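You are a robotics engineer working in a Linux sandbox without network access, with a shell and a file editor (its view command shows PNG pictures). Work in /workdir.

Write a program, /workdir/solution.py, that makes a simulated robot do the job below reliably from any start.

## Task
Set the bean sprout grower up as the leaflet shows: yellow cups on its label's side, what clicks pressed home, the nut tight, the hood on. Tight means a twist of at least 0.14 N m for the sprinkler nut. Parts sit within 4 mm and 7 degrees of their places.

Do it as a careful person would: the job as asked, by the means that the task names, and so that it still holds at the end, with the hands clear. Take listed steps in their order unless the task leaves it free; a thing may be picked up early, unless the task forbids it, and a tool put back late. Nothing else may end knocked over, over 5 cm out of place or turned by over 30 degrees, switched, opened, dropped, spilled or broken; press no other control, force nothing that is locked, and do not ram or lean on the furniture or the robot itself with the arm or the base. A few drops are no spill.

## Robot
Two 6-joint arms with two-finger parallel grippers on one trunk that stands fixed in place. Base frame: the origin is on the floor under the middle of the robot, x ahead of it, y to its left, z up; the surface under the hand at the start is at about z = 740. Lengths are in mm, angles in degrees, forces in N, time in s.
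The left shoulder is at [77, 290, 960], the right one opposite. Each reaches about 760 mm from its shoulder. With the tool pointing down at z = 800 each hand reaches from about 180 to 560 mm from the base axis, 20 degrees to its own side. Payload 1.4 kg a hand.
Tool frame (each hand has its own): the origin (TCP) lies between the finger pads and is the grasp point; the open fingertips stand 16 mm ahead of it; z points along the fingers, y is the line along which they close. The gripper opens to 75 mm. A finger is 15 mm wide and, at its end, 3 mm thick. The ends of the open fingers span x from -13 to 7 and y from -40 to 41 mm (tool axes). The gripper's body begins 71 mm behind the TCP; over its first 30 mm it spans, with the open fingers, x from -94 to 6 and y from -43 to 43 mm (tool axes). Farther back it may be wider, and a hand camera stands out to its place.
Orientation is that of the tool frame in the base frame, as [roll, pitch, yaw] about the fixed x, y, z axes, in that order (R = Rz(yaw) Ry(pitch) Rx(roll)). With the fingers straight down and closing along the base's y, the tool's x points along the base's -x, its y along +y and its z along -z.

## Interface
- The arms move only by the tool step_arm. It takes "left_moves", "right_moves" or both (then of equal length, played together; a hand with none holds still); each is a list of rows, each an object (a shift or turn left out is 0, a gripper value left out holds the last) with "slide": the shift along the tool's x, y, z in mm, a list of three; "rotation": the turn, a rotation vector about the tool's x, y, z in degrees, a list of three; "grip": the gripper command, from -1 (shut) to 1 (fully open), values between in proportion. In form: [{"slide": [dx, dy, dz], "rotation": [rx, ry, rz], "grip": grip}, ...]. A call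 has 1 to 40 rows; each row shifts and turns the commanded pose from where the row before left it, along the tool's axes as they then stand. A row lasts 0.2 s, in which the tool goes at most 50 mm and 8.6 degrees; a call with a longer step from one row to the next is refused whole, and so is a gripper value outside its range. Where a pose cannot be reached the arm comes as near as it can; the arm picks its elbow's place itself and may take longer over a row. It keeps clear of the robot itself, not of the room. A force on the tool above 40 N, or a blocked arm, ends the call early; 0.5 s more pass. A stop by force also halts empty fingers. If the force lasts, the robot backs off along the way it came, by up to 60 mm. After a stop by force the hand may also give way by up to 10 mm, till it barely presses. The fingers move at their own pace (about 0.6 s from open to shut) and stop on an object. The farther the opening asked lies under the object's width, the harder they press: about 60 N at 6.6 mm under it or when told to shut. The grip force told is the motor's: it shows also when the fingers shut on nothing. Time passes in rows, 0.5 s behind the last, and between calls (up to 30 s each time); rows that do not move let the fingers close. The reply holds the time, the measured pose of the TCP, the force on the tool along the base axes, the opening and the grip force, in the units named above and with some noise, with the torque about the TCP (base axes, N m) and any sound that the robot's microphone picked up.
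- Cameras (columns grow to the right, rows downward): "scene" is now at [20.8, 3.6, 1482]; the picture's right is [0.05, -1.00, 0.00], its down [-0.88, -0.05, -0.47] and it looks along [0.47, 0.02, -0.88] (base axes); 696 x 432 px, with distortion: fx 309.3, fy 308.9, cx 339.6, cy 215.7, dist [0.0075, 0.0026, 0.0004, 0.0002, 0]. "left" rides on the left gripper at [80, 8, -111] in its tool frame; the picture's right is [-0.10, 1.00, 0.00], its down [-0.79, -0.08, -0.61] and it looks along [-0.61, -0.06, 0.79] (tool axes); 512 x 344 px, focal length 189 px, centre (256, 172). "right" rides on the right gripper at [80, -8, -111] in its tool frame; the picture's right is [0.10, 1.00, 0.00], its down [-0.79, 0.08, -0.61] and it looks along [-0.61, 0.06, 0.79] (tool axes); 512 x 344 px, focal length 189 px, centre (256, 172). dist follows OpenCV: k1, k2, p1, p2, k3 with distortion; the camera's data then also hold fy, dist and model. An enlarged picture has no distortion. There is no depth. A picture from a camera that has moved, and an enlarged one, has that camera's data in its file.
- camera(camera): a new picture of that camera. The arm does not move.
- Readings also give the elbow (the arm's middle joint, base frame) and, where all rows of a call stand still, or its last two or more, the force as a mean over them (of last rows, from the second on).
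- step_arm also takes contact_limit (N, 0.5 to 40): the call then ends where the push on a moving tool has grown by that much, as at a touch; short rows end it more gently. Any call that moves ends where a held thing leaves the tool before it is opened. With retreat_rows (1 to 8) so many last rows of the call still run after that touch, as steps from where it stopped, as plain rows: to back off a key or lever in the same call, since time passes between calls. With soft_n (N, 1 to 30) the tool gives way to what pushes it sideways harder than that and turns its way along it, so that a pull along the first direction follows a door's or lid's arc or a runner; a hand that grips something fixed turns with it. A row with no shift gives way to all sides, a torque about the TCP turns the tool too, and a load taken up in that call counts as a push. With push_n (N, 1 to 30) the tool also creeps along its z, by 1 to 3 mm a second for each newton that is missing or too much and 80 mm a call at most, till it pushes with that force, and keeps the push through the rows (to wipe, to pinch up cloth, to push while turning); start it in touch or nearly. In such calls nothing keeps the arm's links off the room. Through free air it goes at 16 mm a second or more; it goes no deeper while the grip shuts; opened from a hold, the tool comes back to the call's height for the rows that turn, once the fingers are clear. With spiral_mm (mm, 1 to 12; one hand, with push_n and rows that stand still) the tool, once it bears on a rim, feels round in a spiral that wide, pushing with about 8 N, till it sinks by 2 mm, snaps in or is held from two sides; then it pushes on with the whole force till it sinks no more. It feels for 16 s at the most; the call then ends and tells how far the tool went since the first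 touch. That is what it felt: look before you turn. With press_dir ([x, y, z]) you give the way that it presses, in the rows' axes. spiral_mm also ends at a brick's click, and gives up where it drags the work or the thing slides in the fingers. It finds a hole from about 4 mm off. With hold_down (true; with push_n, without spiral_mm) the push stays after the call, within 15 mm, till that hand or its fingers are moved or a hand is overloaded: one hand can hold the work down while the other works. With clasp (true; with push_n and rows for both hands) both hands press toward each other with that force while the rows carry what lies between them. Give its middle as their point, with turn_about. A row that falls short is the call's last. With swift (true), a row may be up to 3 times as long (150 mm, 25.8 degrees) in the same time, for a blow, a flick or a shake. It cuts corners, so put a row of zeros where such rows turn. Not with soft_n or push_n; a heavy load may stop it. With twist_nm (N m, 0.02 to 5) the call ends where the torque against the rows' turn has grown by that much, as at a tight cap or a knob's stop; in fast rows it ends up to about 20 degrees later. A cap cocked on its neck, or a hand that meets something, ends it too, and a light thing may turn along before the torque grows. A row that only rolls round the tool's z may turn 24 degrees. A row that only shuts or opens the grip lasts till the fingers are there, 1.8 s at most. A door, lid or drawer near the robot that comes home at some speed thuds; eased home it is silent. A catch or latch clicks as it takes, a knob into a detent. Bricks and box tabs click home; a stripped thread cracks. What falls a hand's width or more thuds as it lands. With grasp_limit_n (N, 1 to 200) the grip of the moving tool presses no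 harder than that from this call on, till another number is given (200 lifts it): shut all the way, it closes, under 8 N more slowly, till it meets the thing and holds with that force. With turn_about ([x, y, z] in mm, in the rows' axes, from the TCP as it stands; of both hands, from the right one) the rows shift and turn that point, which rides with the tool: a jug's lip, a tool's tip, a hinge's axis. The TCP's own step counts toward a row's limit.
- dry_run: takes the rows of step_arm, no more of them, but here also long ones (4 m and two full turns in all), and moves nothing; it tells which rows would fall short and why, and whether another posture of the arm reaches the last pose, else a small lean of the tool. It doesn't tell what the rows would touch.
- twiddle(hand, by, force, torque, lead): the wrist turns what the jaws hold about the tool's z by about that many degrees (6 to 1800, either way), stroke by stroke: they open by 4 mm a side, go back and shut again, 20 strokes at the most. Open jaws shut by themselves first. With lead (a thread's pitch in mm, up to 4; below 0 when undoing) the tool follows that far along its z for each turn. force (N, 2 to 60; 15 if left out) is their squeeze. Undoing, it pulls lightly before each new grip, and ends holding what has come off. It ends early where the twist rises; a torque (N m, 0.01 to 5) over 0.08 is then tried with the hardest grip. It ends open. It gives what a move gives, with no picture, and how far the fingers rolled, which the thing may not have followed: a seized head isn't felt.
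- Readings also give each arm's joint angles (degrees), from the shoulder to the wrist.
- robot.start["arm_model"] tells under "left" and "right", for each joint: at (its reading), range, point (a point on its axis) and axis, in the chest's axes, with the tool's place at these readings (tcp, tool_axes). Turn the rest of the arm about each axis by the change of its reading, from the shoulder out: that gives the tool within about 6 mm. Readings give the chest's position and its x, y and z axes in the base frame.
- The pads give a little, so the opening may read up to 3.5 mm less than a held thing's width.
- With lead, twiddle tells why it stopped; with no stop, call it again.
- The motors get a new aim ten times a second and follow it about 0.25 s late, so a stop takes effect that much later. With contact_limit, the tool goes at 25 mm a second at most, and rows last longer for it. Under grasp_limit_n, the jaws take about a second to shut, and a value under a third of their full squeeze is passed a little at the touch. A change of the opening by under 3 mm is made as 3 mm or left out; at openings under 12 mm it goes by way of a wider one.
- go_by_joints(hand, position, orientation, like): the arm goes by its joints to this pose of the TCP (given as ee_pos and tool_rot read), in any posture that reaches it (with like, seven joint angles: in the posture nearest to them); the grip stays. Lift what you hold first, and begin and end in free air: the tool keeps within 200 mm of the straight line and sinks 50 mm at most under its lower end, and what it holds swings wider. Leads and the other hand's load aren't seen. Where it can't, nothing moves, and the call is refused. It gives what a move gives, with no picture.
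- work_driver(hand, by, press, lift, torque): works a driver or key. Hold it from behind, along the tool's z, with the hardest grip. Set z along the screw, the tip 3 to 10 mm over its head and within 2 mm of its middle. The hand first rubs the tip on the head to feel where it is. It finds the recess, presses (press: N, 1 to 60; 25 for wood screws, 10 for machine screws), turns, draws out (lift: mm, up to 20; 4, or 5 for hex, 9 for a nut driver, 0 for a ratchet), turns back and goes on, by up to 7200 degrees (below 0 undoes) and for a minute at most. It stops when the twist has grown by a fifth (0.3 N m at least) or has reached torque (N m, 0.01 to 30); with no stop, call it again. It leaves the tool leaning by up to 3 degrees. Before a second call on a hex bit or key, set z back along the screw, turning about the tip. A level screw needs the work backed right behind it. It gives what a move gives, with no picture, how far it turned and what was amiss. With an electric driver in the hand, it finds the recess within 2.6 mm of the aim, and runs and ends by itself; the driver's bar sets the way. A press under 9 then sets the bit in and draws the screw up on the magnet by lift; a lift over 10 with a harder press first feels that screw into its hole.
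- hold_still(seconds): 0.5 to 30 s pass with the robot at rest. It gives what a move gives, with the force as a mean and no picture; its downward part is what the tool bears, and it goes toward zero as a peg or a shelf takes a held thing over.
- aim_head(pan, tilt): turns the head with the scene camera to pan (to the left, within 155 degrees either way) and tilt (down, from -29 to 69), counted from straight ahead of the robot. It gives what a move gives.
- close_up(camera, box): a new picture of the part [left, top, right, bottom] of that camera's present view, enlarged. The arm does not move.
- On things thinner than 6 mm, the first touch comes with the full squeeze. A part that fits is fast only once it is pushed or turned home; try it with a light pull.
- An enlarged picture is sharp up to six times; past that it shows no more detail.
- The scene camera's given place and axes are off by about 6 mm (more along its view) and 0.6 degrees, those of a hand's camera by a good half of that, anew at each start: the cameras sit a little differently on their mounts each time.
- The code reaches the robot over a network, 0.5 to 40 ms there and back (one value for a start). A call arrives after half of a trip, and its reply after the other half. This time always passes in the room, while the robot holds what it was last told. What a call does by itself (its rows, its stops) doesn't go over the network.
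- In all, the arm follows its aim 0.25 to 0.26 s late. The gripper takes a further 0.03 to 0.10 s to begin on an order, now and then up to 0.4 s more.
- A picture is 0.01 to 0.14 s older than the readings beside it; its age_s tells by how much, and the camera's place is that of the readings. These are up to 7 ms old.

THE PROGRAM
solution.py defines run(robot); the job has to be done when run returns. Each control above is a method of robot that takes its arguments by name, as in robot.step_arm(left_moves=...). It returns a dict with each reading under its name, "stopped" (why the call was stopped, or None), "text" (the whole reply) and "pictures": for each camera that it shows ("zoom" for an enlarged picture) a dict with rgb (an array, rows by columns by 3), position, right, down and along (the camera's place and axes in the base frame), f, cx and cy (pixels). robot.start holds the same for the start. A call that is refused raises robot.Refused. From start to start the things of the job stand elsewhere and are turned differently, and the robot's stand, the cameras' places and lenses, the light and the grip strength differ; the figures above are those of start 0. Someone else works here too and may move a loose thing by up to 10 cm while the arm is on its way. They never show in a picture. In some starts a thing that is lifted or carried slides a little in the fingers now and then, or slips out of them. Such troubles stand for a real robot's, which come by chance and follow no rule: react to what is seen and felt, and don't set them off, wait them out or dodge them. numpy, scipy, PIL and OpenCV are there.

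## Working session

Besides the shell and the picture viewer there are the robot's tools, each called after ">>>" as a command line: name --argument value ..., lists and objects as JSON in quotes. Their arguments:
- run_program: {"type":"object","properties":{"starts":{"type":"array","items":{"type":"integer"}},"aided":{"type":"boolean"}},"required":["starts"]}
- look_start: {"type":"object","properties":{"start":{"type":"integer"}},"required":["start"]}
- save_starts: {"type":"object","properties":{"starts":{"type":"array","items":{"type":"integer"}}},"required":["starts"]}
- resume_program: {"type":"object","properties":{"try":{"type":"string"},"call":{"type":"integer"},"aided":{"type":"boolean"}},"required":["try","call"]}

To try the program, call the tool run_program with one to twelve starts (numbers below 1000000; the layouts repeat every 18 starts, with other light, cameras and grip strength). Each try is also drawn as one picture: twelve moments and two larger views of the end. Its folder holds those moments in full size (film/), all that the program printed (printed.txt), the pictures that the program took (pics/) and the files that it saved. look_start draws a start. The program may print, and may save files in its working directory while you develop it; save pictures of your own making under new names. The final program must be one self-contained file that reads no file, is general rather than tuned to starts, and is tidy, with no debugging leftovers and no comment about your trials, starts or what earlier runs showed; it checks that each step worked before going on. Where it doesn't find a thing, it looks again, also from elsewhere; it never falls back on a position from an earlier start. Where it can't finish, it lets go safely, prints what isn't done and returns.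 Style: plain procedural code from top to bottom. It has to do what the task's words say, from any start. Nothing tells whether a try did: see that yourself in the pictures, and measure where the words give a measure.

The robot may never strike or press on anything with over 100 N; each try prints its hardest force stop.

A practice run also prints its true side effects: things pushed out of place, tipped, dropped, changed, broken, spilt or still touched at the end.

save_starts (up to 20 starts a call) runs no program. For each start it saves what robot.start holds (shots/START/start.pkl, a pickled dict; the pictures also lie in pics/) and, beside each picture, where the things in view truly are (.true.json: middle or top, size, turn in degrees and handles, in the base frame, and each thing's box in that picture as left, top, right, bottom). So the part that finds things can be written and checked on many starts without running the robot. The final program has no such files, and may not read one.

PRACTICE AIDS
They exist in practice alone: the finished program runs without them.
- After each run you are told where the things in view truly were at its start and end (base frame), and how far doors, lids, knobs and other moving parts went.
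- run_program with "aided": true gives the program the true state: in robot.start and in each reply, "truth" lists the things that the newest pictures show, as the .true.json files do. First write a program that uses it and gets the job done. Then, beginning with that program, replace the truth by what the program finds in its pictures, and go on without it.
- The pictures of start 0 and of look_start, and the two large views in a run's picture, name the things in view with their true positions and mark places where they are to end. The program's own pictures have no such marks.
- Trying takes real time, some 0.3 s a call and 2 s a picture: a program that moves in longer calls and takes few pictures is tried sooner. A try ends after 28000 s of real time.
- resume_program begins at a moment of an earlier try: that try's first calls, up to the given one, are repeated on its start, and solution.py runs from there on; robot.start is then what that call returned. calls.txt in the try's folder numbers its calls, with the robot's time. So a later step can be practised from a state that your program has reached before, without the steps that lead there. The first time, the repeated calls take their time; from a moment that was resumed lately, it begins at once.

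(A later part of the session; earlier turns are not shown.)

```bash
cd /workdir && cat src/2_vis.py src/3_parts.py
```

```text
# ---------------------------------------------------------------- shapes and their edges

def loft(rings, smooth=False):
    """The skin over closed rings of points: its triangles, and its edges with the normals on both sides."""
    A = np.asarray(rings, float)
    B = np.roll(A, -1, 1)
    normal = unit(np.cross(B[1:] - A[:-1], A[1:] - B[:-1]))
    around = np.stack([A[1:-1], B[1:-1], normal[:-1], normal[1:]], 2).reshape(-1, 4, 3)
    along = np.stack([A[:-1], A[1:], np.roll(normal, 1, 1), normal], 2).reshape(-1, 4, 3)
    edges = np.concatenate([around, along])
    cosine = (edges[:, 2] * edges[:, 3]).sum(1)
    faces = np.concatenate([np.stack(t, 2).reshape(-1, 3, 3) for t in ((A[:-1], B[:-1], B[1:]), (A[:-1], B[1:], A[1:]))])
    faces = faces[np.linalg.norm(np.cross(faces[:, 1] - faces[:, 0], faces[:, 2] - faces[:, 0]), axis=1) > 1e-6]
    keep = cosine < 0.9999
    return dict(faces=faces, edges=edges[keep], sharp=(cosine[keep] < 0.87) & (not smooth))


def ring(r, z, sides=32, at=(0, 0), phase=0):
    a = np.radians(phase + np.arange(sides) * 360 / sides)
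    return np.c_[at[0] + r * np.cos(a), at[1] + r * np.sin(a), np.full(sides, z)]


def oblong(x, y, z, at=(0, 0), per_side=1):
    corners = np.array([[x, y, 0], [-x, y, 0], [-x, -y, 0], [x, -y, 0], [x, y, 0]]) + [at[0], at[1], z]
    return np.concatenate([np.linspace(a, b, per_side, endpoint=False) for a, b in zip(corners, corners[1:])])


def rounded(x, y, r, z):
    corners = ((1, 1), (-1, 1), (-1, -1), (1, -1))
    return np.concatenate([ring(r, z, 16, (a * (x - r), b * (y - r)), 90 * k)[:5] for k, (a, b) in enumerate(corners)])


def lathe(profile, smooth=False, **how):
    return loft([ring(r, z, **how) for r, z in profile], smooth)


def square(profile, at=(0, 0)):
    return loft([oblong(r, r, z, at) for r, z in profile])


def block(x, y, low, high, at=(0, 0)):
    return loft([oblong(0, 0, low, at), oblong(x, y, low, at), oblong(x, y, high, at), oblong(0, 0, high, at)])


def join(*shapes):
    return {key: np.concatenate([s[key] for s in shapes]) for key in ('faces', 'edges', 'sharp')}


def moved(shape, T):
    edges = shape['edges'] @ T[:3, :3].T
    edges[:, :2] += T[:3, 3]
    return dict(faces=apply(T, shape['faces']), edges=edges, sharp=shape['sharp'])


# ---------------------------------------------------------------- fitting shapes to pictures

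def make_view(picture, pose=None):
    """A picture with its camera's pose (as told, unless a better one is given)."""
    rgb = picture['rgb']
    if pose is None:
        axes = np.array([picture[k] for k in ('right', 'down', 'along')]).T
        pose = frame(picture['position'], Rotation.from_matrix(axes).as_matrix())
    tone = cv2.GaussianBlur(rgb.astype(np.float32) + 24, (0, 0), 0.8)
    return dict(rgb=rgb, tone=tone, pose=pose, f=picture['f'], size=np.array(rgb.shape[1::-1]),
                centre=np.array([picture['cx'], picture['cy']]) - 0.5)


def pixels(view, points):
    """Where points, given in the camera's frame, show."""
    return view['centre'] + view['f'] * points[..., :2] / np.maximum(points[..., 2:], 1.0)


def hidden(points, faces, slack=0.6):
    """Which points lie behind the triangles (all in the camera's frame)."""
    a, b, c = faces[:, 0], faces[:, 1], faces[:, 2]
    normal = np.cross(b - a, c - a)
    offset = (normal * a).sum(1)
    rays, corners = (p[..., :2] / np.maximum(p[..., 2:], 1.0) for p in (points, faces))
    aside = (corners.min(1) > rays.max(0, initial=-9)) | (corners.max(1) < rays.min(0, initial=9))
    a, b, c, normal, offset = (v[(offset < 0) & ~aside.any(1)] for v in (a, b, c, normal, offset))
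    inside = np.ones((len(points), len(a)), bool)
    for u, v in ((a, b), (b, c), (c, a)):
        inside &= points @ np.cross(u, v).T <= 0
    behind = (points @ normal.T - offset) / np.linalg.norm(normal, axis=1) < -0.05
    reach = 1 - slack / np.linalg.norm(points, axis=1, keepdims=True)
    return (inside & behind & (reach * (points @ normal.T) < offset)).any(1)


def edge_points(view, shape, T, blockers=None, count=400, margin=-3):
    """Points on the edges that the camera sees, and the edges' directions, in the shape's frame."""
    C = inv(view['pose']) @ T
    edges = shape['edges']
    to_eye = inv(C)[:3, 3] - (edges[:, 0] + edges[:, 1]) / 2
    front = (edges[:, 2:] * to_eye[:, None]).sum(2) > 0
    index = np.flatnonzero((front[:, 0] != front[:, 1]) | (shape['sharp'] & front.any(1)))
    length = np.linalg.norm(edges[index, 1] - edges[index, 0], axis=1) / np.linalg.norm(to_eye[index], axis=1)
    ends = np.cumsum(length)
    at = (np.arange(4 * count) + 0.5) * ends[-1] / (4 * count)
    k = np.searchsorted(ends, at)
    index, share = index[k], 1 - (ends[k] - at) / length[k]
    step = edges[index, 1] - edges[index, 0]
    points = edges[index, 0] + share[:, None] * step
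    seen = apply(C, points)
    uv = pixels(view, seen)
    keep = np.flatnonzero((seen[:, 2] > 15) & (uv > -margin).all(1) & (uv < view['size'] + margin).all(1))
    faces = apply(C, shape['faces'])
    if blockers is not None:
        faces = np.concatenate([faces, apply(inv(view['pose']), blockers)])
    shown = []
    for some in (keep[0::4], keep[2::4], keep[1::2]):
        if len(shown) < 0.6 * count:
            shown += list(some[~hidden(seen[some], faces)])
    keep = np.array(shown, int)
    return points[keep], unit(step[keep])


def edge_normals(view, seen, directions):
    uv = pixels(view, seen)
    tangent = unit(pixels(view, seen + 0.1 * directions) - uv)
    return uv, np.c_[-tangent[:, 1], tangent[:, 0]]


def find_edges(view, uv, normal, span):
    """For each point, the offset (pixels) of the likeliest edge along its normal, and that edge's weight."""
    steps = np.arange(-span - 2, span + 3)
    tangent = np.c_[normal[:, 1], -normal[:, 0]]
    profile = 0
    for side in (-2, 0, 2):
        at = (uv + side * tangent)[:, None] + steps[:, None] * normal[:, None]
        profile = profile + cv2.remap(view['tone'], at.astype(np.float32), None, cv2.INTER_LINEAR,
                                      borderMode=cv2.BORDER_REPLICATE) / 3
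    rise = profile[:, 2:] - profile[:, :-2]
    contrast = np.linalg.norm(rise / profile[:, 1:-1], axis=2)[:, 1:-1]
    slope = np.linalg.norm(rise, axis=2)
    before, here, after = slope[:, :-2], slope[:, 1:-1], slope[:, 2:]
    offset = steps[2:-2] + np.clip(0.5 * (after - before) / np.maximum(2 * here - before - after, 1e-6), -0.5, 0.5)
    weight = np.where((here >= before) & (here >= after), contrast ** 2 / (contrast ** 2 + 0.07 ** 2), 0)
    if span <= 4:
        # an edge in the picture belongs to the nearest of the shape's edges that run side by side
        apart = uv - uv[:, None]
        across, lengthwise = (apart * normal[:, None]).sum(2), (apart * tangent[:, None]).sum(2)
        beside = (np.abs(normal @ normal.T) > 0.97) & (np.abs(lengthwise) < 12)
        beside &= np.abs(across) > 1.2 + 0.1 * np.abs(lengthwise)
        low = np.where(beside & (across < 0), across, -99).max(1, keepdims=True)
        high = np.where(beside & (across > 0), across, 99).min(1, keepdims=True)
        weight = weight * (offset > low / 2) * (offset < high / 2)
    best = (weight * np.exp(-(offset / span) ** 2)).argmax(1)[:, None]
    return np.take_along_axis(offset, best, 1)[:, 0], np.take_along_axis(weight, best, 1)[:, 0]


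def refine(views, shape, T, doubt, blockers=None, spans=(10, 7, 5, 3, 2, 2), prior=None, count=400):
    """Pull the pose T onto the edges in the views. doubt: its spread along and about its own axes.

    Gives the pose, the share of the edges that were found, and the pose's information matrix."""
    prior = T if prior is None else prior
    stiff = np.diag(1 / np.asarray(doubt, float) ** 2)
    for n, span in enumerate(spans):
        if n % 2 == 0:
            samples = [edge_points(v, shape, T, blockers, count) for v in views]
        rows, offsets, weights = [], [], []
        for view, (points, directions) in zip(views, samples):
            if len(points) < 5:
                continue
            C = inv(view['pose']) @ T
            seen = apply(C, points)
            uv, normal = edge_normals(view, seen, directions @ C[:3, :3].T)
            offset, weight = find_edges(view, uv, normal, span)
            pull = view['f'] / seen[:, 2:] * np.c_[normal, -(normal * seen[:, :2]).sum(1) / seen[:, 2]] @ C[:3, :3]
            rows.append(np.c_[pull, np.radians(np.cross(points, pull))])
            offsets.append(offset)
            weights.append(weight)
        if not rows:
            return T, 0.0, stiff
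        J, offset, weight = np.concatenate(rows), np.concatenate(offsets), np.concatenate(weights)
        D = inv(T) @ prior
        back = np.r_[D[:3, 3], rotvec(D[:3, :3])]
        step = np.zeros(6)
        for width in (0.7 * span, 0.4 * span, 0.3 * span):
            w = 0.3 * weight / (1 + ((offset - J @ step) / width) ** 2) ** 2
            info = J.T @ (w[:, None] * J)
            step = np.linalg.solve(info + stiff, J.T @ (w * offset) + stiff @ back)
        T = T @ frame(step[:3], rotmat(step[3:]))
    return T, float(np.mean(weight * np.exp(-((offset - J @ step) / 1.2) ** 2))), info


def edge_maps(view, blur):
    """Per direction, how near each pixel is to an edge of that direction."""
    if ('maps', blur) not in view:
        gx, gy = (cv2.Sobel(np.log(view['tone']), cv2.CV_32F, d, 1 - d) / 4 for d in (1, 0))
        xx, yy, xy = (gx * gx).sum(2), (gy * gy).sum(2), (gx * gy).sum(2)
        power = xx + yy
        angle = np.arctan2(2 * xy, xx - yy)
        strength = power / (power + 0.09 ** 2) * np.hypot(2 * xy, xx - yy) / (power + 1e-9)
        maps = []
        for k in range(12):
            m = (strength * np.maximum(np.cos(angle - k * np.pi / 6), 0) ** 4).astype(np.float32)
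            m = cv2.dilate(m, np.ones((blur, blur), np.uint8))
            m = cv2.GaussianBlur(m, (0, 0), 0.5 * blur) - 0.7 * cv2.blur(m, (8 * blur + 1, 8 * blur + 1))
            maps.append(np.pad(m, 1, constant_values=0.1))
        view['maps', blur] = np.array(maps)
    return view['maps', blur]


def slide(view, shape, T, reach, blur=4, blockers=None, count=120):
    """Slide the shape across the line of sight, by up to reach mm, to where its edges fit best."""
    C = inv(view['pose']) @ T
    scale = view['f'] / max(C[2, 3], 40.0)
    radius = min(reach * scale, 260)
    points, directions = edge_points(view, shape, T, blockers, count, margin=0.3 * radius)
    if len(points) < 5:
        return T, 0.0
    seen = apply(C, points)
    uv, normal = edge_normals(view, seen, directions @ C[:3, :3].T)
    kind = np.round(np.arctan2(normal[:, 1], normal[:, 0]) * 12 / np.pi).astype(int) % 12
    line = np.arange(-(radius // blur), radius // blur + 1) * blur
    shifts = np.stack(np.meshgrid(line, line), -1).reshape(-1, 2)
    shifts = shifts[np.linalg.norm(shifts, axis=1) <= radius]
    depth = np.median(seen[:, 2])
    at = np.clip(uv + shifts[:, None] * (depth / seen[:, 2:]) + 1.5, 0, view['size'] + 1).astype(int)
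    score = edge_maps(view, blur)[kind, at[..., 1], at[..., 0]].mean(1)
    best = score.argmax()
    return shifted(T, view['pose'][:3, :2] @ shifts[best] * depth / view['f']), float(score[best])


def fits(view, shape, guesses, reach, doubt, blockers=None, keep=3, blur=4):
    """The fits that start from the likeliest of the guesses."""
    found = sorted((slide(view, shape, T, reach, blur, blockers) for T in guesses), key=lambda r: -r[1])
    return [refine([view], shape, T, doubt, blockers, (2 * blur, 2 * blur, 6, 4, 3, 3, 2, 2), count=250) for T, _ in found[:keep]]


def locate(view, shape, guesses, reach, doubt, blockers=None, keep=3, blur=4):
    return max(fits(view, shape, guesses, reach, doubt, blockers, keep, blur), key=lambda r: r[1])



# ---------------------------------------------------------------- the parts (origin: middle of the underside)

CORNERS = [(1, 1), (1, -1), (-1, 1), (-1, -1)]
QUARTERS = [frame(R=turn(2, a)) for a in (0, 90, 180, 270)]
BAR = np.array([(5.8, 4), (4.75, 5), (-4.75, 5), (-5.8, 4), (-5.8, -4), (-4.75, -5), (4.75, -5), (5.8, -4)])
SPOKE = loft([np.c_[np.full(8, x), size * BAR + [0, 5]] for x, size in ((11.5, 1), (44, 1), (45, 0.8), (45, 0))], True)
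SHAPES = {
    'robot': block(163, 443, 700, 860),
    'board': block(169, 408.4, -9.5, 0),
    'basket': loft([rounded(142 - inset, 106 - inset, 25 - inset, z) for inset, z in ((20, 0), (0, 0), (0, 80), (3, 80), (3, 3))]),
    'leaflet': block(1, 208, 0, 312),
    'tank': join(square([(0, 0), (92, 0), (92, 37), (85, 37), (85, 48.3), (83.4, 51), (82, 51), (82, 6), (0, 6)]),
                 square([(25, 6), (23.6, 6), (23.6, 13), (21.4, 13), (21.4, 6), (20, 6)]),
                 lathe([(0, 6), (5, 6), (5, 13.7), (3.6, 16.1), (0, 16.1)], at=(0, -48), sides=20),
                 *[block(6, 6, 6, 39.5, (76 * a, 76 * b)) for a, b in CORNERS]),
    'cap': lathe([(4, 8), (5.5, 8), (5.5, 0), (11, 0), (11, 17), (8, 20), (0, 20)]),
    'pump': join(square([(0, 0), (18, 0), (20, 2), (20, 20), (9, 20)]),
                 lathe([(14, 20), (13.1, 20), (13.1, 30), (8.7, 30), (8.7, 18), (0, 18)])),
    'deck': join(square([(78, 0), (79.5, 0), (79.5, 4.5), (78, 4.5)]),
                 lathe([(16, 4.5), (15, 4.5), (15, 30), (8.5, 30), (8.5, 0)]),
                 *[loft([oblong(39.75, 39.75, 0, (39.75 * a, 39.75 * b), 8), ring(26.1, 0, 32, (40 * a, 40 * b), 45),
                         ring(26.1, 4.5, 32, (40 * a, 40 * b), 45), oblong(39.75, 39.75, 4.5, (39.75 * a, 39.75 * b), 8)])
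                   for a, b in CORNERS]),
    'riser': lathe([(0, 0), (8, 0), (8, 82), (3.9, 82), (3.9, 106), (2.9, 107), (0, 107)], sides=24),
    'holder': lathe([(0, 0), (16.1, 0), (16.1, 20), (8.8, 20), (8.8, 0)]),
    'cup': lathe([(0, 0), (23, 0), (25, 11.4), (29.3, 11.4), (29.3, 15.5), (27.3, 15.5), (27.3, 55), (24.1, 55),
                  (24.1, 20), (0, 20)]),
    'weight': join(lathe([(0, 0), (23, 0), (23, 2.5), (0, 2.5)]),
                   lathe([(0, 2.5), (7.1, 2.5), (7.1, 12.6), (9.1, 18.3), (9.1, 27), (5, 30.4), (0, 31)], True, sides=20)),
    'cross': join(lathe([(4.5, 4), (4.5, 0), (13.1, 0), (13.1, 10), (4.5, 10), (4.5, 4)]), *[moved(SPOKE, T) for T in QUARTERS]),
    'nut': join(lathe([(0, 0), (7, 0), (7, 3.6), (15, 3.6), (15, 14.6), (5, 14.6)], sides=10),
                lathe([(5.3, 14.61), (4.3, 14.61), (4.3, 13.6)], sides=20)),
    'hood': join(square([(83, 99.8), (90.5, 99.8), (90.5, 104.8), (81.9, 104.8), (81.9, 99.8), (83, 99.8)]),
                 square([(88, 0), (90.5, 0), (90.5, 11.8), (86.7, 11.8), (86.7, 0), (88, 0)]),
                 lathe([(0, 105), (12.2, 105), (12.2, 115.5), (14, 119.2), (14, 126.5), (7, 128.4), (0, 129)], True)),
}

# Solids to keep clear of: x, y, bottom, top, half length, half width, corner radius, wall (99: filled)
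SOLIDS = {
    'robot': [(0, 0, 0, 860, 163, 445, 0, 999)] + [(60, y, 860, 1015, 61, 61, 61, 99) for y in (300, -300)],
    'table': [(0, 0, -60, 0, 900, 900, 0, 999)],
    'board': [(0, 0, -30, 0, 170, 410, 0, 999)],
    'basket': [(0, 0, 0, 82, 143, 107, 24, 999)],
    'leaflet': [(20, 0, 0, 312, 22, 210, 0, 99)],
    'peg': [(0, 0, 0, 20, 4.5, 4.5, 4.5, 99)],
    'tank': [(0, 0, 0, 37, 92, 92, 0, 10), (0, 0, 0, 51, 85, 85, 0, 3), (0, 0, 0, 6, 92, 92, 0, 99),
             (0, 0, 0, 13, 23.6, 23.6, 0, 2.2)],
    'cap': [(0, 0, 0, 20, 11, 11, 11, 99)],
    'pump': [(0, 0, 0, 20, 20, 20, 0, 99), (0, 0, 20, 30, 13.1, 13.1, 13.1, 99)],
    'deck': [(0, 0, 0, 4.5, 79.5, 79.5, 0, 99), (0, 0, 0, 30, 15, 15, 15, 99)],
    'riser': [(0, 0, 0, 82, 8, 8, 8, 99), (0, 0, 82, 107, 4, 4, 4, 99)],
    'holder': [(0, 0, 0, 20, 16, 16, 16, 99)],
    'cup': [(0, 0, 0, 55, 27.3, 27.3, 27.3, 3.2), (0, 0, 0, 33, 27.3, 27.3, 27.3, 99)],
    'weight': [(0, 0, 0, 3, 23, 23, 23, 99), (0, 0, 0, 31, 9.1, 9.1, 9.1, 99)],
    'cross': [(0, 0, 0, 10, 45, 5.6, 0, 99), (0, 0, 0, 10, 5.6, 45, 0, 99), (0, 0, 0, 10, 13.2, 13.2, 13.2, 99)],
    'nut': [(0, 0, 0, 15, 14.3, 14.3, 14.3, 99)],
    'hood': [(0, 0, 0, 105, 90.5, 90.5, 0, 99), (0, 0, 105, 129, 13.9, 13.9, 13.9, 99)],
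}

# width: between the pads; tips: height of the fingertips on the part; waist: height of the pads to turn it over;
# out: from the part's axis to the pads; facets: the turn from one grip to the next; squeeze: N; free: lift that frees it;
# repeat: turn that leaves it the same; entry: how far above its seat it starts to engage; play: how far off it may come down
PARTS = {
    'cap': dict(width=22, tips=4, waist=10, out=0, facets=5, squeeze=30, free=10, repeat=5, entry=9.3, play=0.8),
    'pump': dict(width=26.2, tips=21, waist=27, out=0, facets=5, squeeze=50, free=10, repeat=90, entry=6.2, play=1.0),
    'deck': dict(width=30, tips=9, waist=19, out=0, facets=5, squeeze=50, free=12, repeat=90, entry=11.5, play=1.0),
    'riser': dict(width=16, tips=55, waist=55, out=0, facets=5, squeeze=50, free=28, repeat=5, entry=44, play=0.5),
    'cup': dict(width=54.6, tips=33, waist=38, out=0, facets=5, squeeze=20, free=10, repeat=5, entry=11.4, play=1.2),
    'weight': dict(width=18.2, tips=13, waist=22, out=0, facets=5, squeeze=30, free=10, repeat=5, entry=15, play=0.8),
    'cross': dict(width=11.2, tips=-1, waist=6, out=28, facets=90, squeeze=50, free=15, repeat=90, entry=25, play=0.5),
    'nut': dict(width=28.5, tips=3, waist=8.5, out=0, facets=36, squeeze=30, free=10, repeat=1, entry=7.5, play=0.5),
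    'hood': dict(width=28, tips=112, waist=122, out=0, facets=5, squeeze=60, free=10, repeat=90, entry=14, play=1.0),
}
CLICKING = ('cap', 'pump', 'riser')

# The fingers' sections: z, far x, outer and inner face (from the pad), near x
FINGER = np.array([(-58, -94, 30, 5, 6), (-45, -65, 20.4, 4, 6), (-30, -45, 14.1, 2, 6), (-15, -28, 7.7, 0.35, 6),
                   (-4.2, -22, 5.5, 0.45, 6), (3, -16, 4.3, 0.25, 6), (11.1, -9, 2.9, 0.35, 6), (16, -7, 2.95, 0.8, 4.2)])


def fingers(width, grow=0.0):
    rings = np.array([[[near + grow, outer + grow, z], [far - grow, inner + 0.5 + grow, z], [far - grow, inner - grow, z],
                       [near - 0.5 + grow, inner - grow, z]] for z, far, outer, inner, near in FINGER[int(grow == 0):]])
    rings = rings + [0, width / 2, grow]
    rings = np.concatenate([rings, np.tile(rings[-1].mean(0), (1, 4, 1))])
    return join(loft(rings, True), loft(rings[:, ::-1] * [1, -1, 1], True))


def hand_balls(hand, width):
    """Balls (x, y, z, radius) that fill the fingers, the gripper, its camera and the wrist."""
    balls = [(-44, 0, -135, 32), (-44, 0, -166, 55), (-44, 0, -240, 50), (90, 9 * SIDE[hand], -121, 17)]
    balls += [(x, 6 * SIDE[hand], -122, 9) for x in (10, 25, 40, 55, 70)]
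    balls += [(x, y, -86, 18) for x in (-80, -56, -32, -8) for y in (-29, 0, 29)]
    for z in (14.2, 9, 3, -4, -12, -22, -33, -45, -58):
        far, outer, near = (np.interp(z, FINGER[:, 0], FINGER[:, k]) for k in (1, 2, 4))
        r = outer / 2 + 0.3
        for x in np.linspace(far + r, near - r, 3 if z > 0 else 4):
            balls += [(x, side * (width / 2 + r), z, r) for side in (1, -1)]
    return np.array(balls)


def part_balls(kind):
    """Small balls on the rims of a part."""
    rims = [oblong(a - 2, b - 2, z, (x, y), 1 + int(max(a, b) / 14)) if corner == 0 else ring(a - 2, z, 8, (x, y))
            for x, y, low, high, a, b, corner, _ in SOLIDS[kind] for z in np.linspace(low + 2, high - 2, 2 + int((high - low) / 40))]
    return np.pad(np.concatenate(rims), ((0, 0), (0, 1)), constant_values=2)


def gaps(poses, balls, things):
    """For each pose of the balls, the least distance to each of the things."""
    points = poses[:, None, :3, 3] + balls[:, :3] @ poses[:, :3, :3].transpose(0, 2, 1)
    least = np.full((len(poses), len(things)), 99.0)
    for k, thing in enumerate(things):
        p = apply(inv(thing['pose']), points)
        for x, y, low, high, a, b, corner, wall in thing['solids']:
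            u, v = np.abs(p[..., 0] - x) - a + corner, np.abs(p[..., 1] - y) - b + corner
            side = np.hypot(np.maximum(u, 0), np.maximum(v, 0)) + np.minimum(np.maximum(u, v), 0) - corner
            side, up = np.maximum(side, -side - wall), np.maximum(p[..., 2] - high, low - p[..., 2])
            gap = np.hypot(np.maximum(side, 0), np.maximum(up, 0)) + np.minimum(np.maximum(side, up), 0)
            least[:, k] = np.minimum(least[:, k], (gap - balls[:, 3]).min(1))
    return least
```

```bash
cd /workdir && cat src/4_arm.py src/5_look.py
```

```text
# ---------------------------------------------------------------- moving the soft arms

ARMS, THINGS, SCENE, HEARD = {}, {}, {}, []
STIFFNESS = np.array([80, 80, 80, 10, 10, 10.0])     # N m per radian
UP = np.array([0, 0, 1.0])


class Trouble(Exception):
    """A step did not go as it should."""


def told_pose(reply, hand):
    return frame(reply[hand + '_ee_pos'], Rotation.from_euler('xyz', reply[hand + '_tool_rot'], degrees=True).as_matrix())


def new_arm(robot, hand):
    """q: joints as read; aim: as ordered; sag and band: middle and half width of the lag that friction leaves;
    bias: what the readings of the joints and the arm's place are off by, and spread its covariance."""
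    T, view = told_pose(robot.start, hand), make_view(robot.start['pictures'][hand])
    q, mount = inverse(hand, T)[0], inv(T) @ view['pose']
    return dict(robot=robot, hand=hand, q=q, aim=q, width=robot.start[hand + '_width'], held=None, grip=None, ready=False, astray=True,
                sag=np.array([0, -0.2, -0.1, 0, 0, 0]), band=np.array([0.2, 1.3, 0.62, 0.75, 0.55, 0.6]),
                bias=np.zeros(9), spread=np.diag(np.square([1.2, 1.2, 1.2, 2.2, 2.2, 3.5, 6, 6, 4])),
                told_mount=mount, mount=mount, lens=view)


def tool(arm, q=None):
    """Where the tool truly is, at the present or other joint readings."""
    return shifted(forward(arm['hand'], (arm['q'] if q is None else q) + arm['bias'][:6]), arm['bias'][6:])


def joints(arm, T):
    """The joint readings at which the tool truly has these poses, and the room that is left."""
    q = inverse(arm['hand'], shifted(T, -arm['bias'][6:]))
    read = q[0] - arm['bias'][:6]
    limits = np.minimum(read - JOINT_LOW, JOINT_HIGH - read).min(-1)
    return read, np.minimum(np.minimum(q[1] + 3, limits), read[..., 2] - 22)


def rates(arm, point, q=None):
    """How a point that rides with the tool moves (mm) and the tool turns (degrees), per degree of each joint."""
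    J = jacobian(arm['hand'], (arm['q'] if q is None else q) + arm['bias'][:6], point - arm['bias'][6:])
    return np.vstack([np.radians(J[:3]), J[3:]])


def order(arm, control, **arguments):
    try:
        reply = getattr(arm['robot'], control)(**arguments)
    except arm['robot'].Refused as refusal:
        raise Trouble('%s was refused: %s' % (control, refusal))
    for each in ARMS.values():
        each['q'] = inverse(each['hand'], told_pose(reply, each['hand']))[0]
        each['width'], each['twist'] = reply[each['hand'] + '_width'], reply[each['hand'] + '_moment'][2]
        each['squeeze'] = reply[each['hand'] + '_finger_force']
    HEARD.extend(word for word in ('pop', 'snap', 'click') if word in str(reply.get('heard')))
    log_reply(arm, control, reply)  #D
    return reply


def relax(arm):
    """Set the arm's aim to where it is."""
    T = forward(arm['hand'], arm['q'] + arm['sag'])
    aim, arm['astray'] = arm['q'] + arm['sag'], True
    order(arm, 'go_by_joints', hand=arm['hand'], position=T[:3, 3].tolist(),
          orientation=Rotation.from_matrix(T[:3, :3]).as_euler('xyz', degrees=True).tolist())
    arm['aim'], arm['astray'] = aim, False


def send(arm, aims, width=None, pressing=False, **how):
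    """Order the joints through these aims, and the fingers to a width."""
    rows, pose = [], forward(arm['hand'], arm['aim'])
    for aim in aims:
        step = inv(pose) @ forward(arm['hand'], aim)
        count = 1 + int(max(np.linalg.norm(step[:3, 3]) / 44, np.linalg.norm(rotvec(step[:3, :3])) / 7.6))
        for T in forward(arm['hand'], np.linspace(arm['aim'], aim, count + 1)[1:]):
            step, pose = (inv(pose) @ T).round(9), T
            rows.append(dict(slide=step[:3, 3].tolist(), rotation=rotvec(step[:3, :3]).tolist()))
        arm['aim'] = aim
    if width is not None:
        rows[0]['grip'] = float(np.clip(width / 37.5 - 1, -1, 1))
    for k in range(0, len(rows), 40):
        arm['astray'] = True
        reply = order(arm, 'step_arm', **{arm['hand'] + '_moves': rows[k:k + 40]}, **how)
        if reply['stopped']:
            relax(arm)
            if pressing:
                break
            raise Trouble('the %s arm was stopped: %s' % (arm['hand'], reply['stopped']))
    if not pressing and (np.abs(arm['q'] - arm['aim']) > [5, 5, 5, 9, 9, 9]).any():
        raise Trouble('the %s arm fell short' % arm['hand'])
    arm['astray'] = False


def clicked():
    """Whether the last sound was that of a part going home."""
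    return HEARD[-1:] in (['snap'], ['click'])


def learn_lag(arm, way):
    miss = np.clip(arm['aim'] - arm['q'] - arm['sag'] - way * arm['band'], -1.5, 1.5) * np.abs(way)
    arm['sag'] = arm['sag'] + miss * np.where(np.abs(miss) > 0.35, 0.7, 0.35)
    arm['band'] = np.maximum(arm['band'] + 0.1 * np.clip(miss, -0.3, 0.3) * way, 0.1)


def glide(arm, path, rest=2, width=None, free=True):
    """Take the joints along a path, each ordered ahead by its lag. free: nothing is touched at the end."""
    q, ahead, aims, run = arm['q'], arm['aim'] - arm['q'], [], np.zeros(6)
    for goal in path:
        way = np.sign(goal - q) * (np.abs(goal - q) > 0.02)
        ahead = np.where(way != 0, arm['sag'] + way * arm['band'], ahead)
        run = np.where(way * run < 0, 0, run) + goal - q
        aims.append(goal + ahead)
        q = goal
    send(arm, aims + aims[-1:] * rest, width)
    if free:
        learn_lag(arm, np.sign(run) * (np.abs(run) > 0.6))


def straight(arm, T, stride=12, **how):
    """Move the tool along a straight line, stride mm a row."""
    here = tool(arm)
    step = inv(here) @ T
    count = 1 + int(max(np.linalg.norm(step[:3, 3]) / stride, np.linalg.norm(rotvec(step[:3, :3])) / 5))
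    path, room = joints(arm, between(here, T, np.arange(1, count + 1) / count))
    if room.min() < -4:
        raise Trouble('out of the %s arm\'s reach' % arm['hand'])
    glide(arm, path, **how)


def settle(arm, T, tolerance=1.5):
    """Move the tool to a pose, and again where the pads come to rest too far off it."""
    for _ in range(4):
        straight(arm, T, 6)
        miss = apply(inv(T) @ tool(arm), [0, 0, 9]) - [0, 0, 9]
        note('miss', miss)  #D
        if np.abs(miss).max() < tolerance:
            return


def nudge(arm, step):
    """Turn some joints by a little while the others rest; a very small turn gets a run-up, to slide and not stick."""
    way, middle = np.sign(step), arm['q'] + arm['sag']
    small = way * (np.abs(step) < 0.45)
    run_up = [middle - small * (arm['band'] + 0.5)] * 2 if small.any() else []
    send(arm, run_up + [middle + step + way * arm['band']] * 4)
    learn_lag(arm, way)


def press(arm, point, force):
    """Push straight down through a point that rides with the tool; a force of 0 takes the push off."""
    wind = np.degrees(np.degrees(rates(arm, point)[2]) * -force / 1000 / STIFFNESS)
    aim = arm['q'] + arm['sag'] + wind + np.clip(4 * wind, -arm['band'], arm['band'])
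    send(arm, list(np.linspace(arm['aim'], aim, 4)[1:]) + [aim], pressing=True)


def feel_in(arm):
    """Feel round in a spiral until the held part sinks, and push it on."""
    down = -tool(arm)[2, :3]
    order(arm, 'step_arm', **{arm['hand'] + '_moves': [{}] * 5}, push_n=12, spiral_mm=4, press_dir=down.tolist())
    relax(arm)


def set_fingers(arm, width, squeeze=200):
    send(arm, [arm['aim']], width, grasp_limit_n=squeeze)


# ---------------------------------------------------------------- finding a way

def in_the_way(arm, *leave_out):
    return [t for t in THINGS.values() if t is not arm['held'] and not any(t is other for other in leave_out)]


def load_balls(arm):
    balls = hand_balls(arm['hand'], arm['width'])
    if arm['held'] is None:
        return balls
    load = part_balls(arm['held']['kind'])
    return np.vstack([balls, np.c_[apply(inv(arm['grip']), load[:, :3]), load[:, 3]]])


def backed_off(arm, T):
    """Joint angles for the pose itself and for poses above it and nearer the shoulder."""
    inward = np.r_[unit(shoulder(arm['hand'])[:2] - T[:2, 3]), 0]
    q, room = joints(arm, shifted(T, np.array([up * UP + back * inward for up in (0, 35, 70, 110, 150, 200)
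                                                for back in (0, 50, 120, -50)])))
    return np.vstack([q[:1], q[1:][room[1:] > 2]])


def spaced(arm, corners, stride):
    """Joint angles along the corners, the tool at most stride mm and a few degrees from one to the next."""
    poses, path = tool(arm, np.array(corners)), []
    for a, b, A, B in zip(corners, corners[1:], poses, poses[1:]):
        count = max(np.linalg.norm(B[:3, 3] - A[:3, 3]) / stride, np.linalg.norm(rotvec(A[:3, :3].T @ B[:3, :3])) / 7,
                    np.abs(b - a).max() / 9)
        path += list(np.linspace(a, b, int(np.ceil(count)) + 1)[1:])
    return np.array(path + [corners[-1]])


def travel(arm, T, width=None, margin=22):
    """Take the tool to a pose by the shortest of some ways that keep clear of everything."""
    goal, room = joints(arm, T)
    if room < -4:
        raise Trouble('out of the %s arm\'s reach' % arm['hand'])
    balls, things = load_balls(arm), in_the_way(arm)
    if width is not None:
        balls = np.vstack([balls, hand_balls(arm['hand'], width)])
    ends = np.array([tool(arm), T])
    end_gaps = gaps(ends, balls, things)

    def shortfall(a, b):
        poses = tool(arm, spaced(arm, [a, b], 16))
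        away = np.linalg.norm(poses[:, None, :3, 3] - ends[:, :3, 3], axis=2)
        wanted = np.minimum((end_gaps + 0.3 * away[..., None] - 2).min(1), margin)
        return max(0, (wanted - gaps(poses, balls, things)).max())

    outs, ins = backed_off(arm, ends[0]), backed_off(arm, T)
    out_points, in_points = tool(arm, outs)[:, :3, 3], tool(arm, ins)[:, :3, 3]
    length = (np.linalg.norm(out_points - ends[0, :3, 3], axis=1)[:, None] + np.linalg.norm(in_points - T[:3, 3], axis=1)
              + np.linalg.norm(out_points[:, None] - in_points, axis=2))
    lack = np.maximum.outer([shortfall(arm['q'], q) for q in outs], [shortfall(q, goal) for q in ins])
    best, best_cost = None, np.inf
    for k in np.argsort(length + 60 * lack, axis=None)[:150]:
        i, j = np.unravel_index(k, length.shape)
        if length[i, j] + 60 * lack[i, j] >= best_cost:
            break
        lack[i, j] = max(lack[i, j], shortfall(outs[i], ins[j]))
        if length[i, j] + 60 * lack[i, j] < best_cost:
            best, best_cost = (i, j), length[i, j] + 60 * lack[i, j]
    note('travel', arm['hand'], T[:3, 3], 'len %.0f lack %.1f' % (length[best], lack[best]))  #D
    if lack[best] > margin - 6:
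        raise Trouble('no free way for the %s arm' % arm['hand'])
    path = spaced(arm, [arm['q'], outs[best[0]], ins[best[1]], goal], 40 if arm['held'] is None else 28)
    glide(arm, path, width=width)


def park(arm):
    T = tool_pose([230, 480 * SIDE[arm['hand']], 1020], 0, 0)
    if np.linalg.norm(tool(arm)[:3, 3] - T[:3, 3]) > 40:
        travel(arm, T)


def park_others(arm):
    for other in ARMS.values():
        if other is not arm:
            park(other)

# ---------------------------------------------------------------- looking with the hand cameras

def close_up(robot, camera, lens, pose, points, margin):
    """An enlarged picture that holds the points with margin mm around them."""
    seen = apply(inv(pose), points)
    seen[:, 2] = np.maximum(seen[:, 2], 30)
    uv, pad, size = pixels(lens, seen), margin * lens['f'] / seen[:, 2:], lens['size']
    low, high = np.clip((uv - pad).min(0), 0, size), np.clip((uv + pad).max(0), 0, size)
    half = size / 2 * max(((high - low) / size).max(), 1 / 6)
    middle = np.clip((low + high) / 2, half, size - half)
    return robot.close_up(camera=camera, box=np.r_[middle - half, middle + half].round().astype(int).tolist())['pictures']['zoom']


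def hand_view(arm, points, margin):
    picture = close_up(arm['robot'], arm['hand'], arm['lens'], tool(arm) @ arm['mount'], points, margin)
    view = make_view(picture)
    arm['q'] = inverse(arm['hand'], view['pose'] @ inv(arm['told_mount']))[0]
    view['pose'] = tool(arm) @ arm['mount']
    return view


def scene_view(points, margin):
    return make_view(close_up(SCENE['robot'], 'scene', SCENE['lens'], SCENE['pose'], points, margin), SCENE['pose'])


def outline(thing):
    return apply(thing['pose'], part_balls(thing['kind'])[:, :3])


def faces_of(things):
    return np.concatenate([np.zeros((0, 3, 3))] + [apply(t['pose'], SHAPES[t['kind']]['faces']) for t in things
                                                   if t['kind'] in SHAPES and t['kind'] != 'board'])


def hand_faces(arm):
    return apply(tool(arm), join(fingers(arm['width'], 0.8), block(50, 52, -101, -58, (-42, 0)))['faces'])


def screens(arm, *wanted):
    """The faces that may hide the wanted things from the hand's camera."""
    if arm['held'] is not None:
        arm['held']['pose'] = tool(arm) @ inv(arm['grip'])
    others = [t for t in THINGS.values() if not any(t is w for w in wanted)
              and (t['kind'] == 'robot' or np.linalg.norm(t['pose'][:3, 3] - tool(arm)[:3, 3]) < 300)]
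    return np.concatenate([hand_faces(arm), faces_of(others)])


def find_mount(arm):
    """Learn from the open fingers where the camera truly sits on the hand."""
    view = hand_view(arm, apply(tool(arm), [[0, -38, 16], [0, 38, 16], [0, 0, -25]]), 10)
    T, score, _ = locate(view, fingers(arm['width']), [tool(arm) @ frame([0, 0, z]) for z in (-4, 0, 4)], 9,
                         [2.5, 2.5, 3, 0.25, 0.25, 0.25])
    show('mount', view, [(fingers(arm['width']), T)], None, score, (inv(tool(arm)) @ T)[:3, 3])  #D
    if score > 0.5:
        arm['mount'] = inv(T) @ view['pose']
    return score > 0.5


def bias_rates(arm, T):
    """How a pose seen by the hand's camera changes with the arm's bias, along and about its own axes."""
    H = np.c_[rates(arm, T[:3, 3]), np.eye(6)[:, :3]]
    return np.vstack([T[:3, :3].T @ H[:3], T[:3, :3].T @ H[3:]])


def sight(arm, view, shape, expected, doubt, blockers, least=0.35, gate=np.inf):
    """Find a shape in the hand's view near its expected pose, and learn the arm's bias from where it shows."""
    doubt = np.asarray(doubt, float)
    spread = arm['spread'] + np.diag(np.square([0.15, 0.2, 0.2, 0.3, 0.3, 0.3, 0.3, 0.3, 0.3]))
    H = bias_rates(arm, expected)
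    scatter = H @ spread @ H.T + np.diag(doubt ** 2)
    size = np.sqrt(np.diag(scatter))
    draws = np.random.default_rng(0).multivariate_normal(np.zeros(6), scatter, int(np.clip(4 * size.max() ** 2, 6, 40)))
    guesses = [expected] + [expected @ frame(d[:3], rotmat(d[3:])) for d in draws]
    T, score, info = locate(view, shape, guesses, 6 + 2.5 * size[:3].max(), 1.5 * size, blockers, 2 + len(draws) // 8, 5)
    show('sight', view, [(shape, T)], blockers, score, (inv(expected) @ T)[:3, 3], rotvec((inv(expected) @ T)[:3, :3]), size)  #D
    if score < least:
        return None
    miss = inv(expected) @ T
    noise = np.linalg.inv(info + 1e-4 * np.eye(6)) + np.diag(np.square([0.5, 0.5, 0.5, 0.2, 0.2, 0.2]))
    miss, trust = np.r_[miss[:3, 3], rotvec(miss[:3, :3])], np.linalg.inv(scatter + noise)
    note('chi %.1f' % (miss @ trust @ miss))  #D
    if miss @ trust @ miss > gate:
        return None
    gain = spread @ H.T @ trust
    arm['bias'] = arm['bias'] - gain @ miss
    arm['spread'] = spread - gain @ H @ spread
    seen, view['pose'] = inv(view['pose']) @ T, tool(arm) @ arm['mount']
    return view['pose'] @ seen


def fitted():
    return [t for t in THINGS.values() if t['fitted']]


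def grower_shape():
    return join(*[moved(SHAPES[t['kind']], inv(THINGS['tank']['pose']) @ t['pose']) for t in fitted()])


def sight_grower(arm, around, margin=25):
    """Find the tank with all that is in it."""
    tank, group, shape = THINGS['tank'], fitted(), grower_shape()
    for doubt in ([1, 1, 1, 0.2, 0.2, 0.5], [10, 10, 4, 2, 2, 5]):
        view = hand_view(arm, around, margin)
        T = sight(arm, view, shape, SCENE['tank'], doubt, screens(arm, *group))
        if T is not None:
            shift = T @ inv(tank['pose'])
            for t in group:
                t['pose'] = shift @ t['pose']
            return view
    raise Trouble('the %s hand does not see the tank' % arm['hand'])


def heading(T):
    return np.degrees(np.arctan2(T[1, 0], T[0, 0]))


def check_load(arm):
    """See how the held part sits in the fingers; where it is not as it was, seek it more widely."""
    thing, pads = arm['held'], frame([0, 0, 9])
    shape = moved(SHAPES[thing['kind']], inv(pads) @ inv(arm['grip']))
    axis, best = arm['grip'][2, :3], (None, 0)
    for doubt, count in ((1, 5), (4, 40)):
        arm['held']['pose'] = tool(arm) @ inv(arm['grip'])
        view, blockers = hand_view(arm, outline(thing), 4 + 4 * doubt), screens(arm, thing)
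        draws = np.random.default_rng(0).normal(size=(count, 3)) * doubt * [1.5, 1.5, 0.5]
        guesses = [tool(arm) @ pads @ frame([0, 0, c], turn(1, a) @ rotmat(b * axis)) for a, b, c in [(0, 0, 0), *draws]]
        F, score, info = locate(view, shape, guesses, 4 * doubt, np.array([1, 0.5, 1, 0.7, 2, 1.5]) * doubt, blockers, 2 + doubt)
        slide = inv(tool(arm) @ pads) @ F
        show('load', view, [(shape, F)], blockers, score, slide[:3, 3], rotvec(slide[:3, :3]), np.sqrt(np.diag(np.linalg.inv(info + 1e-2 * np.eye(6)))), arm['width'], DEV['reply'][arm['hand'] + '_finger_force'])  #D
        if score > best[1] + 0.03:
            best = slide, score
        if score > 0.55:
            break
    if best[1] < 0.3:
        raise Trouble('the %s is not seen in the fingers' % thing['name'])
    arm['grip'] = arm['grip'] @ pads @ inv(best[0]) @ inv(pads)
    thing['pose'] = tool(arm) @ inv(arm['grip'])
    return view
```

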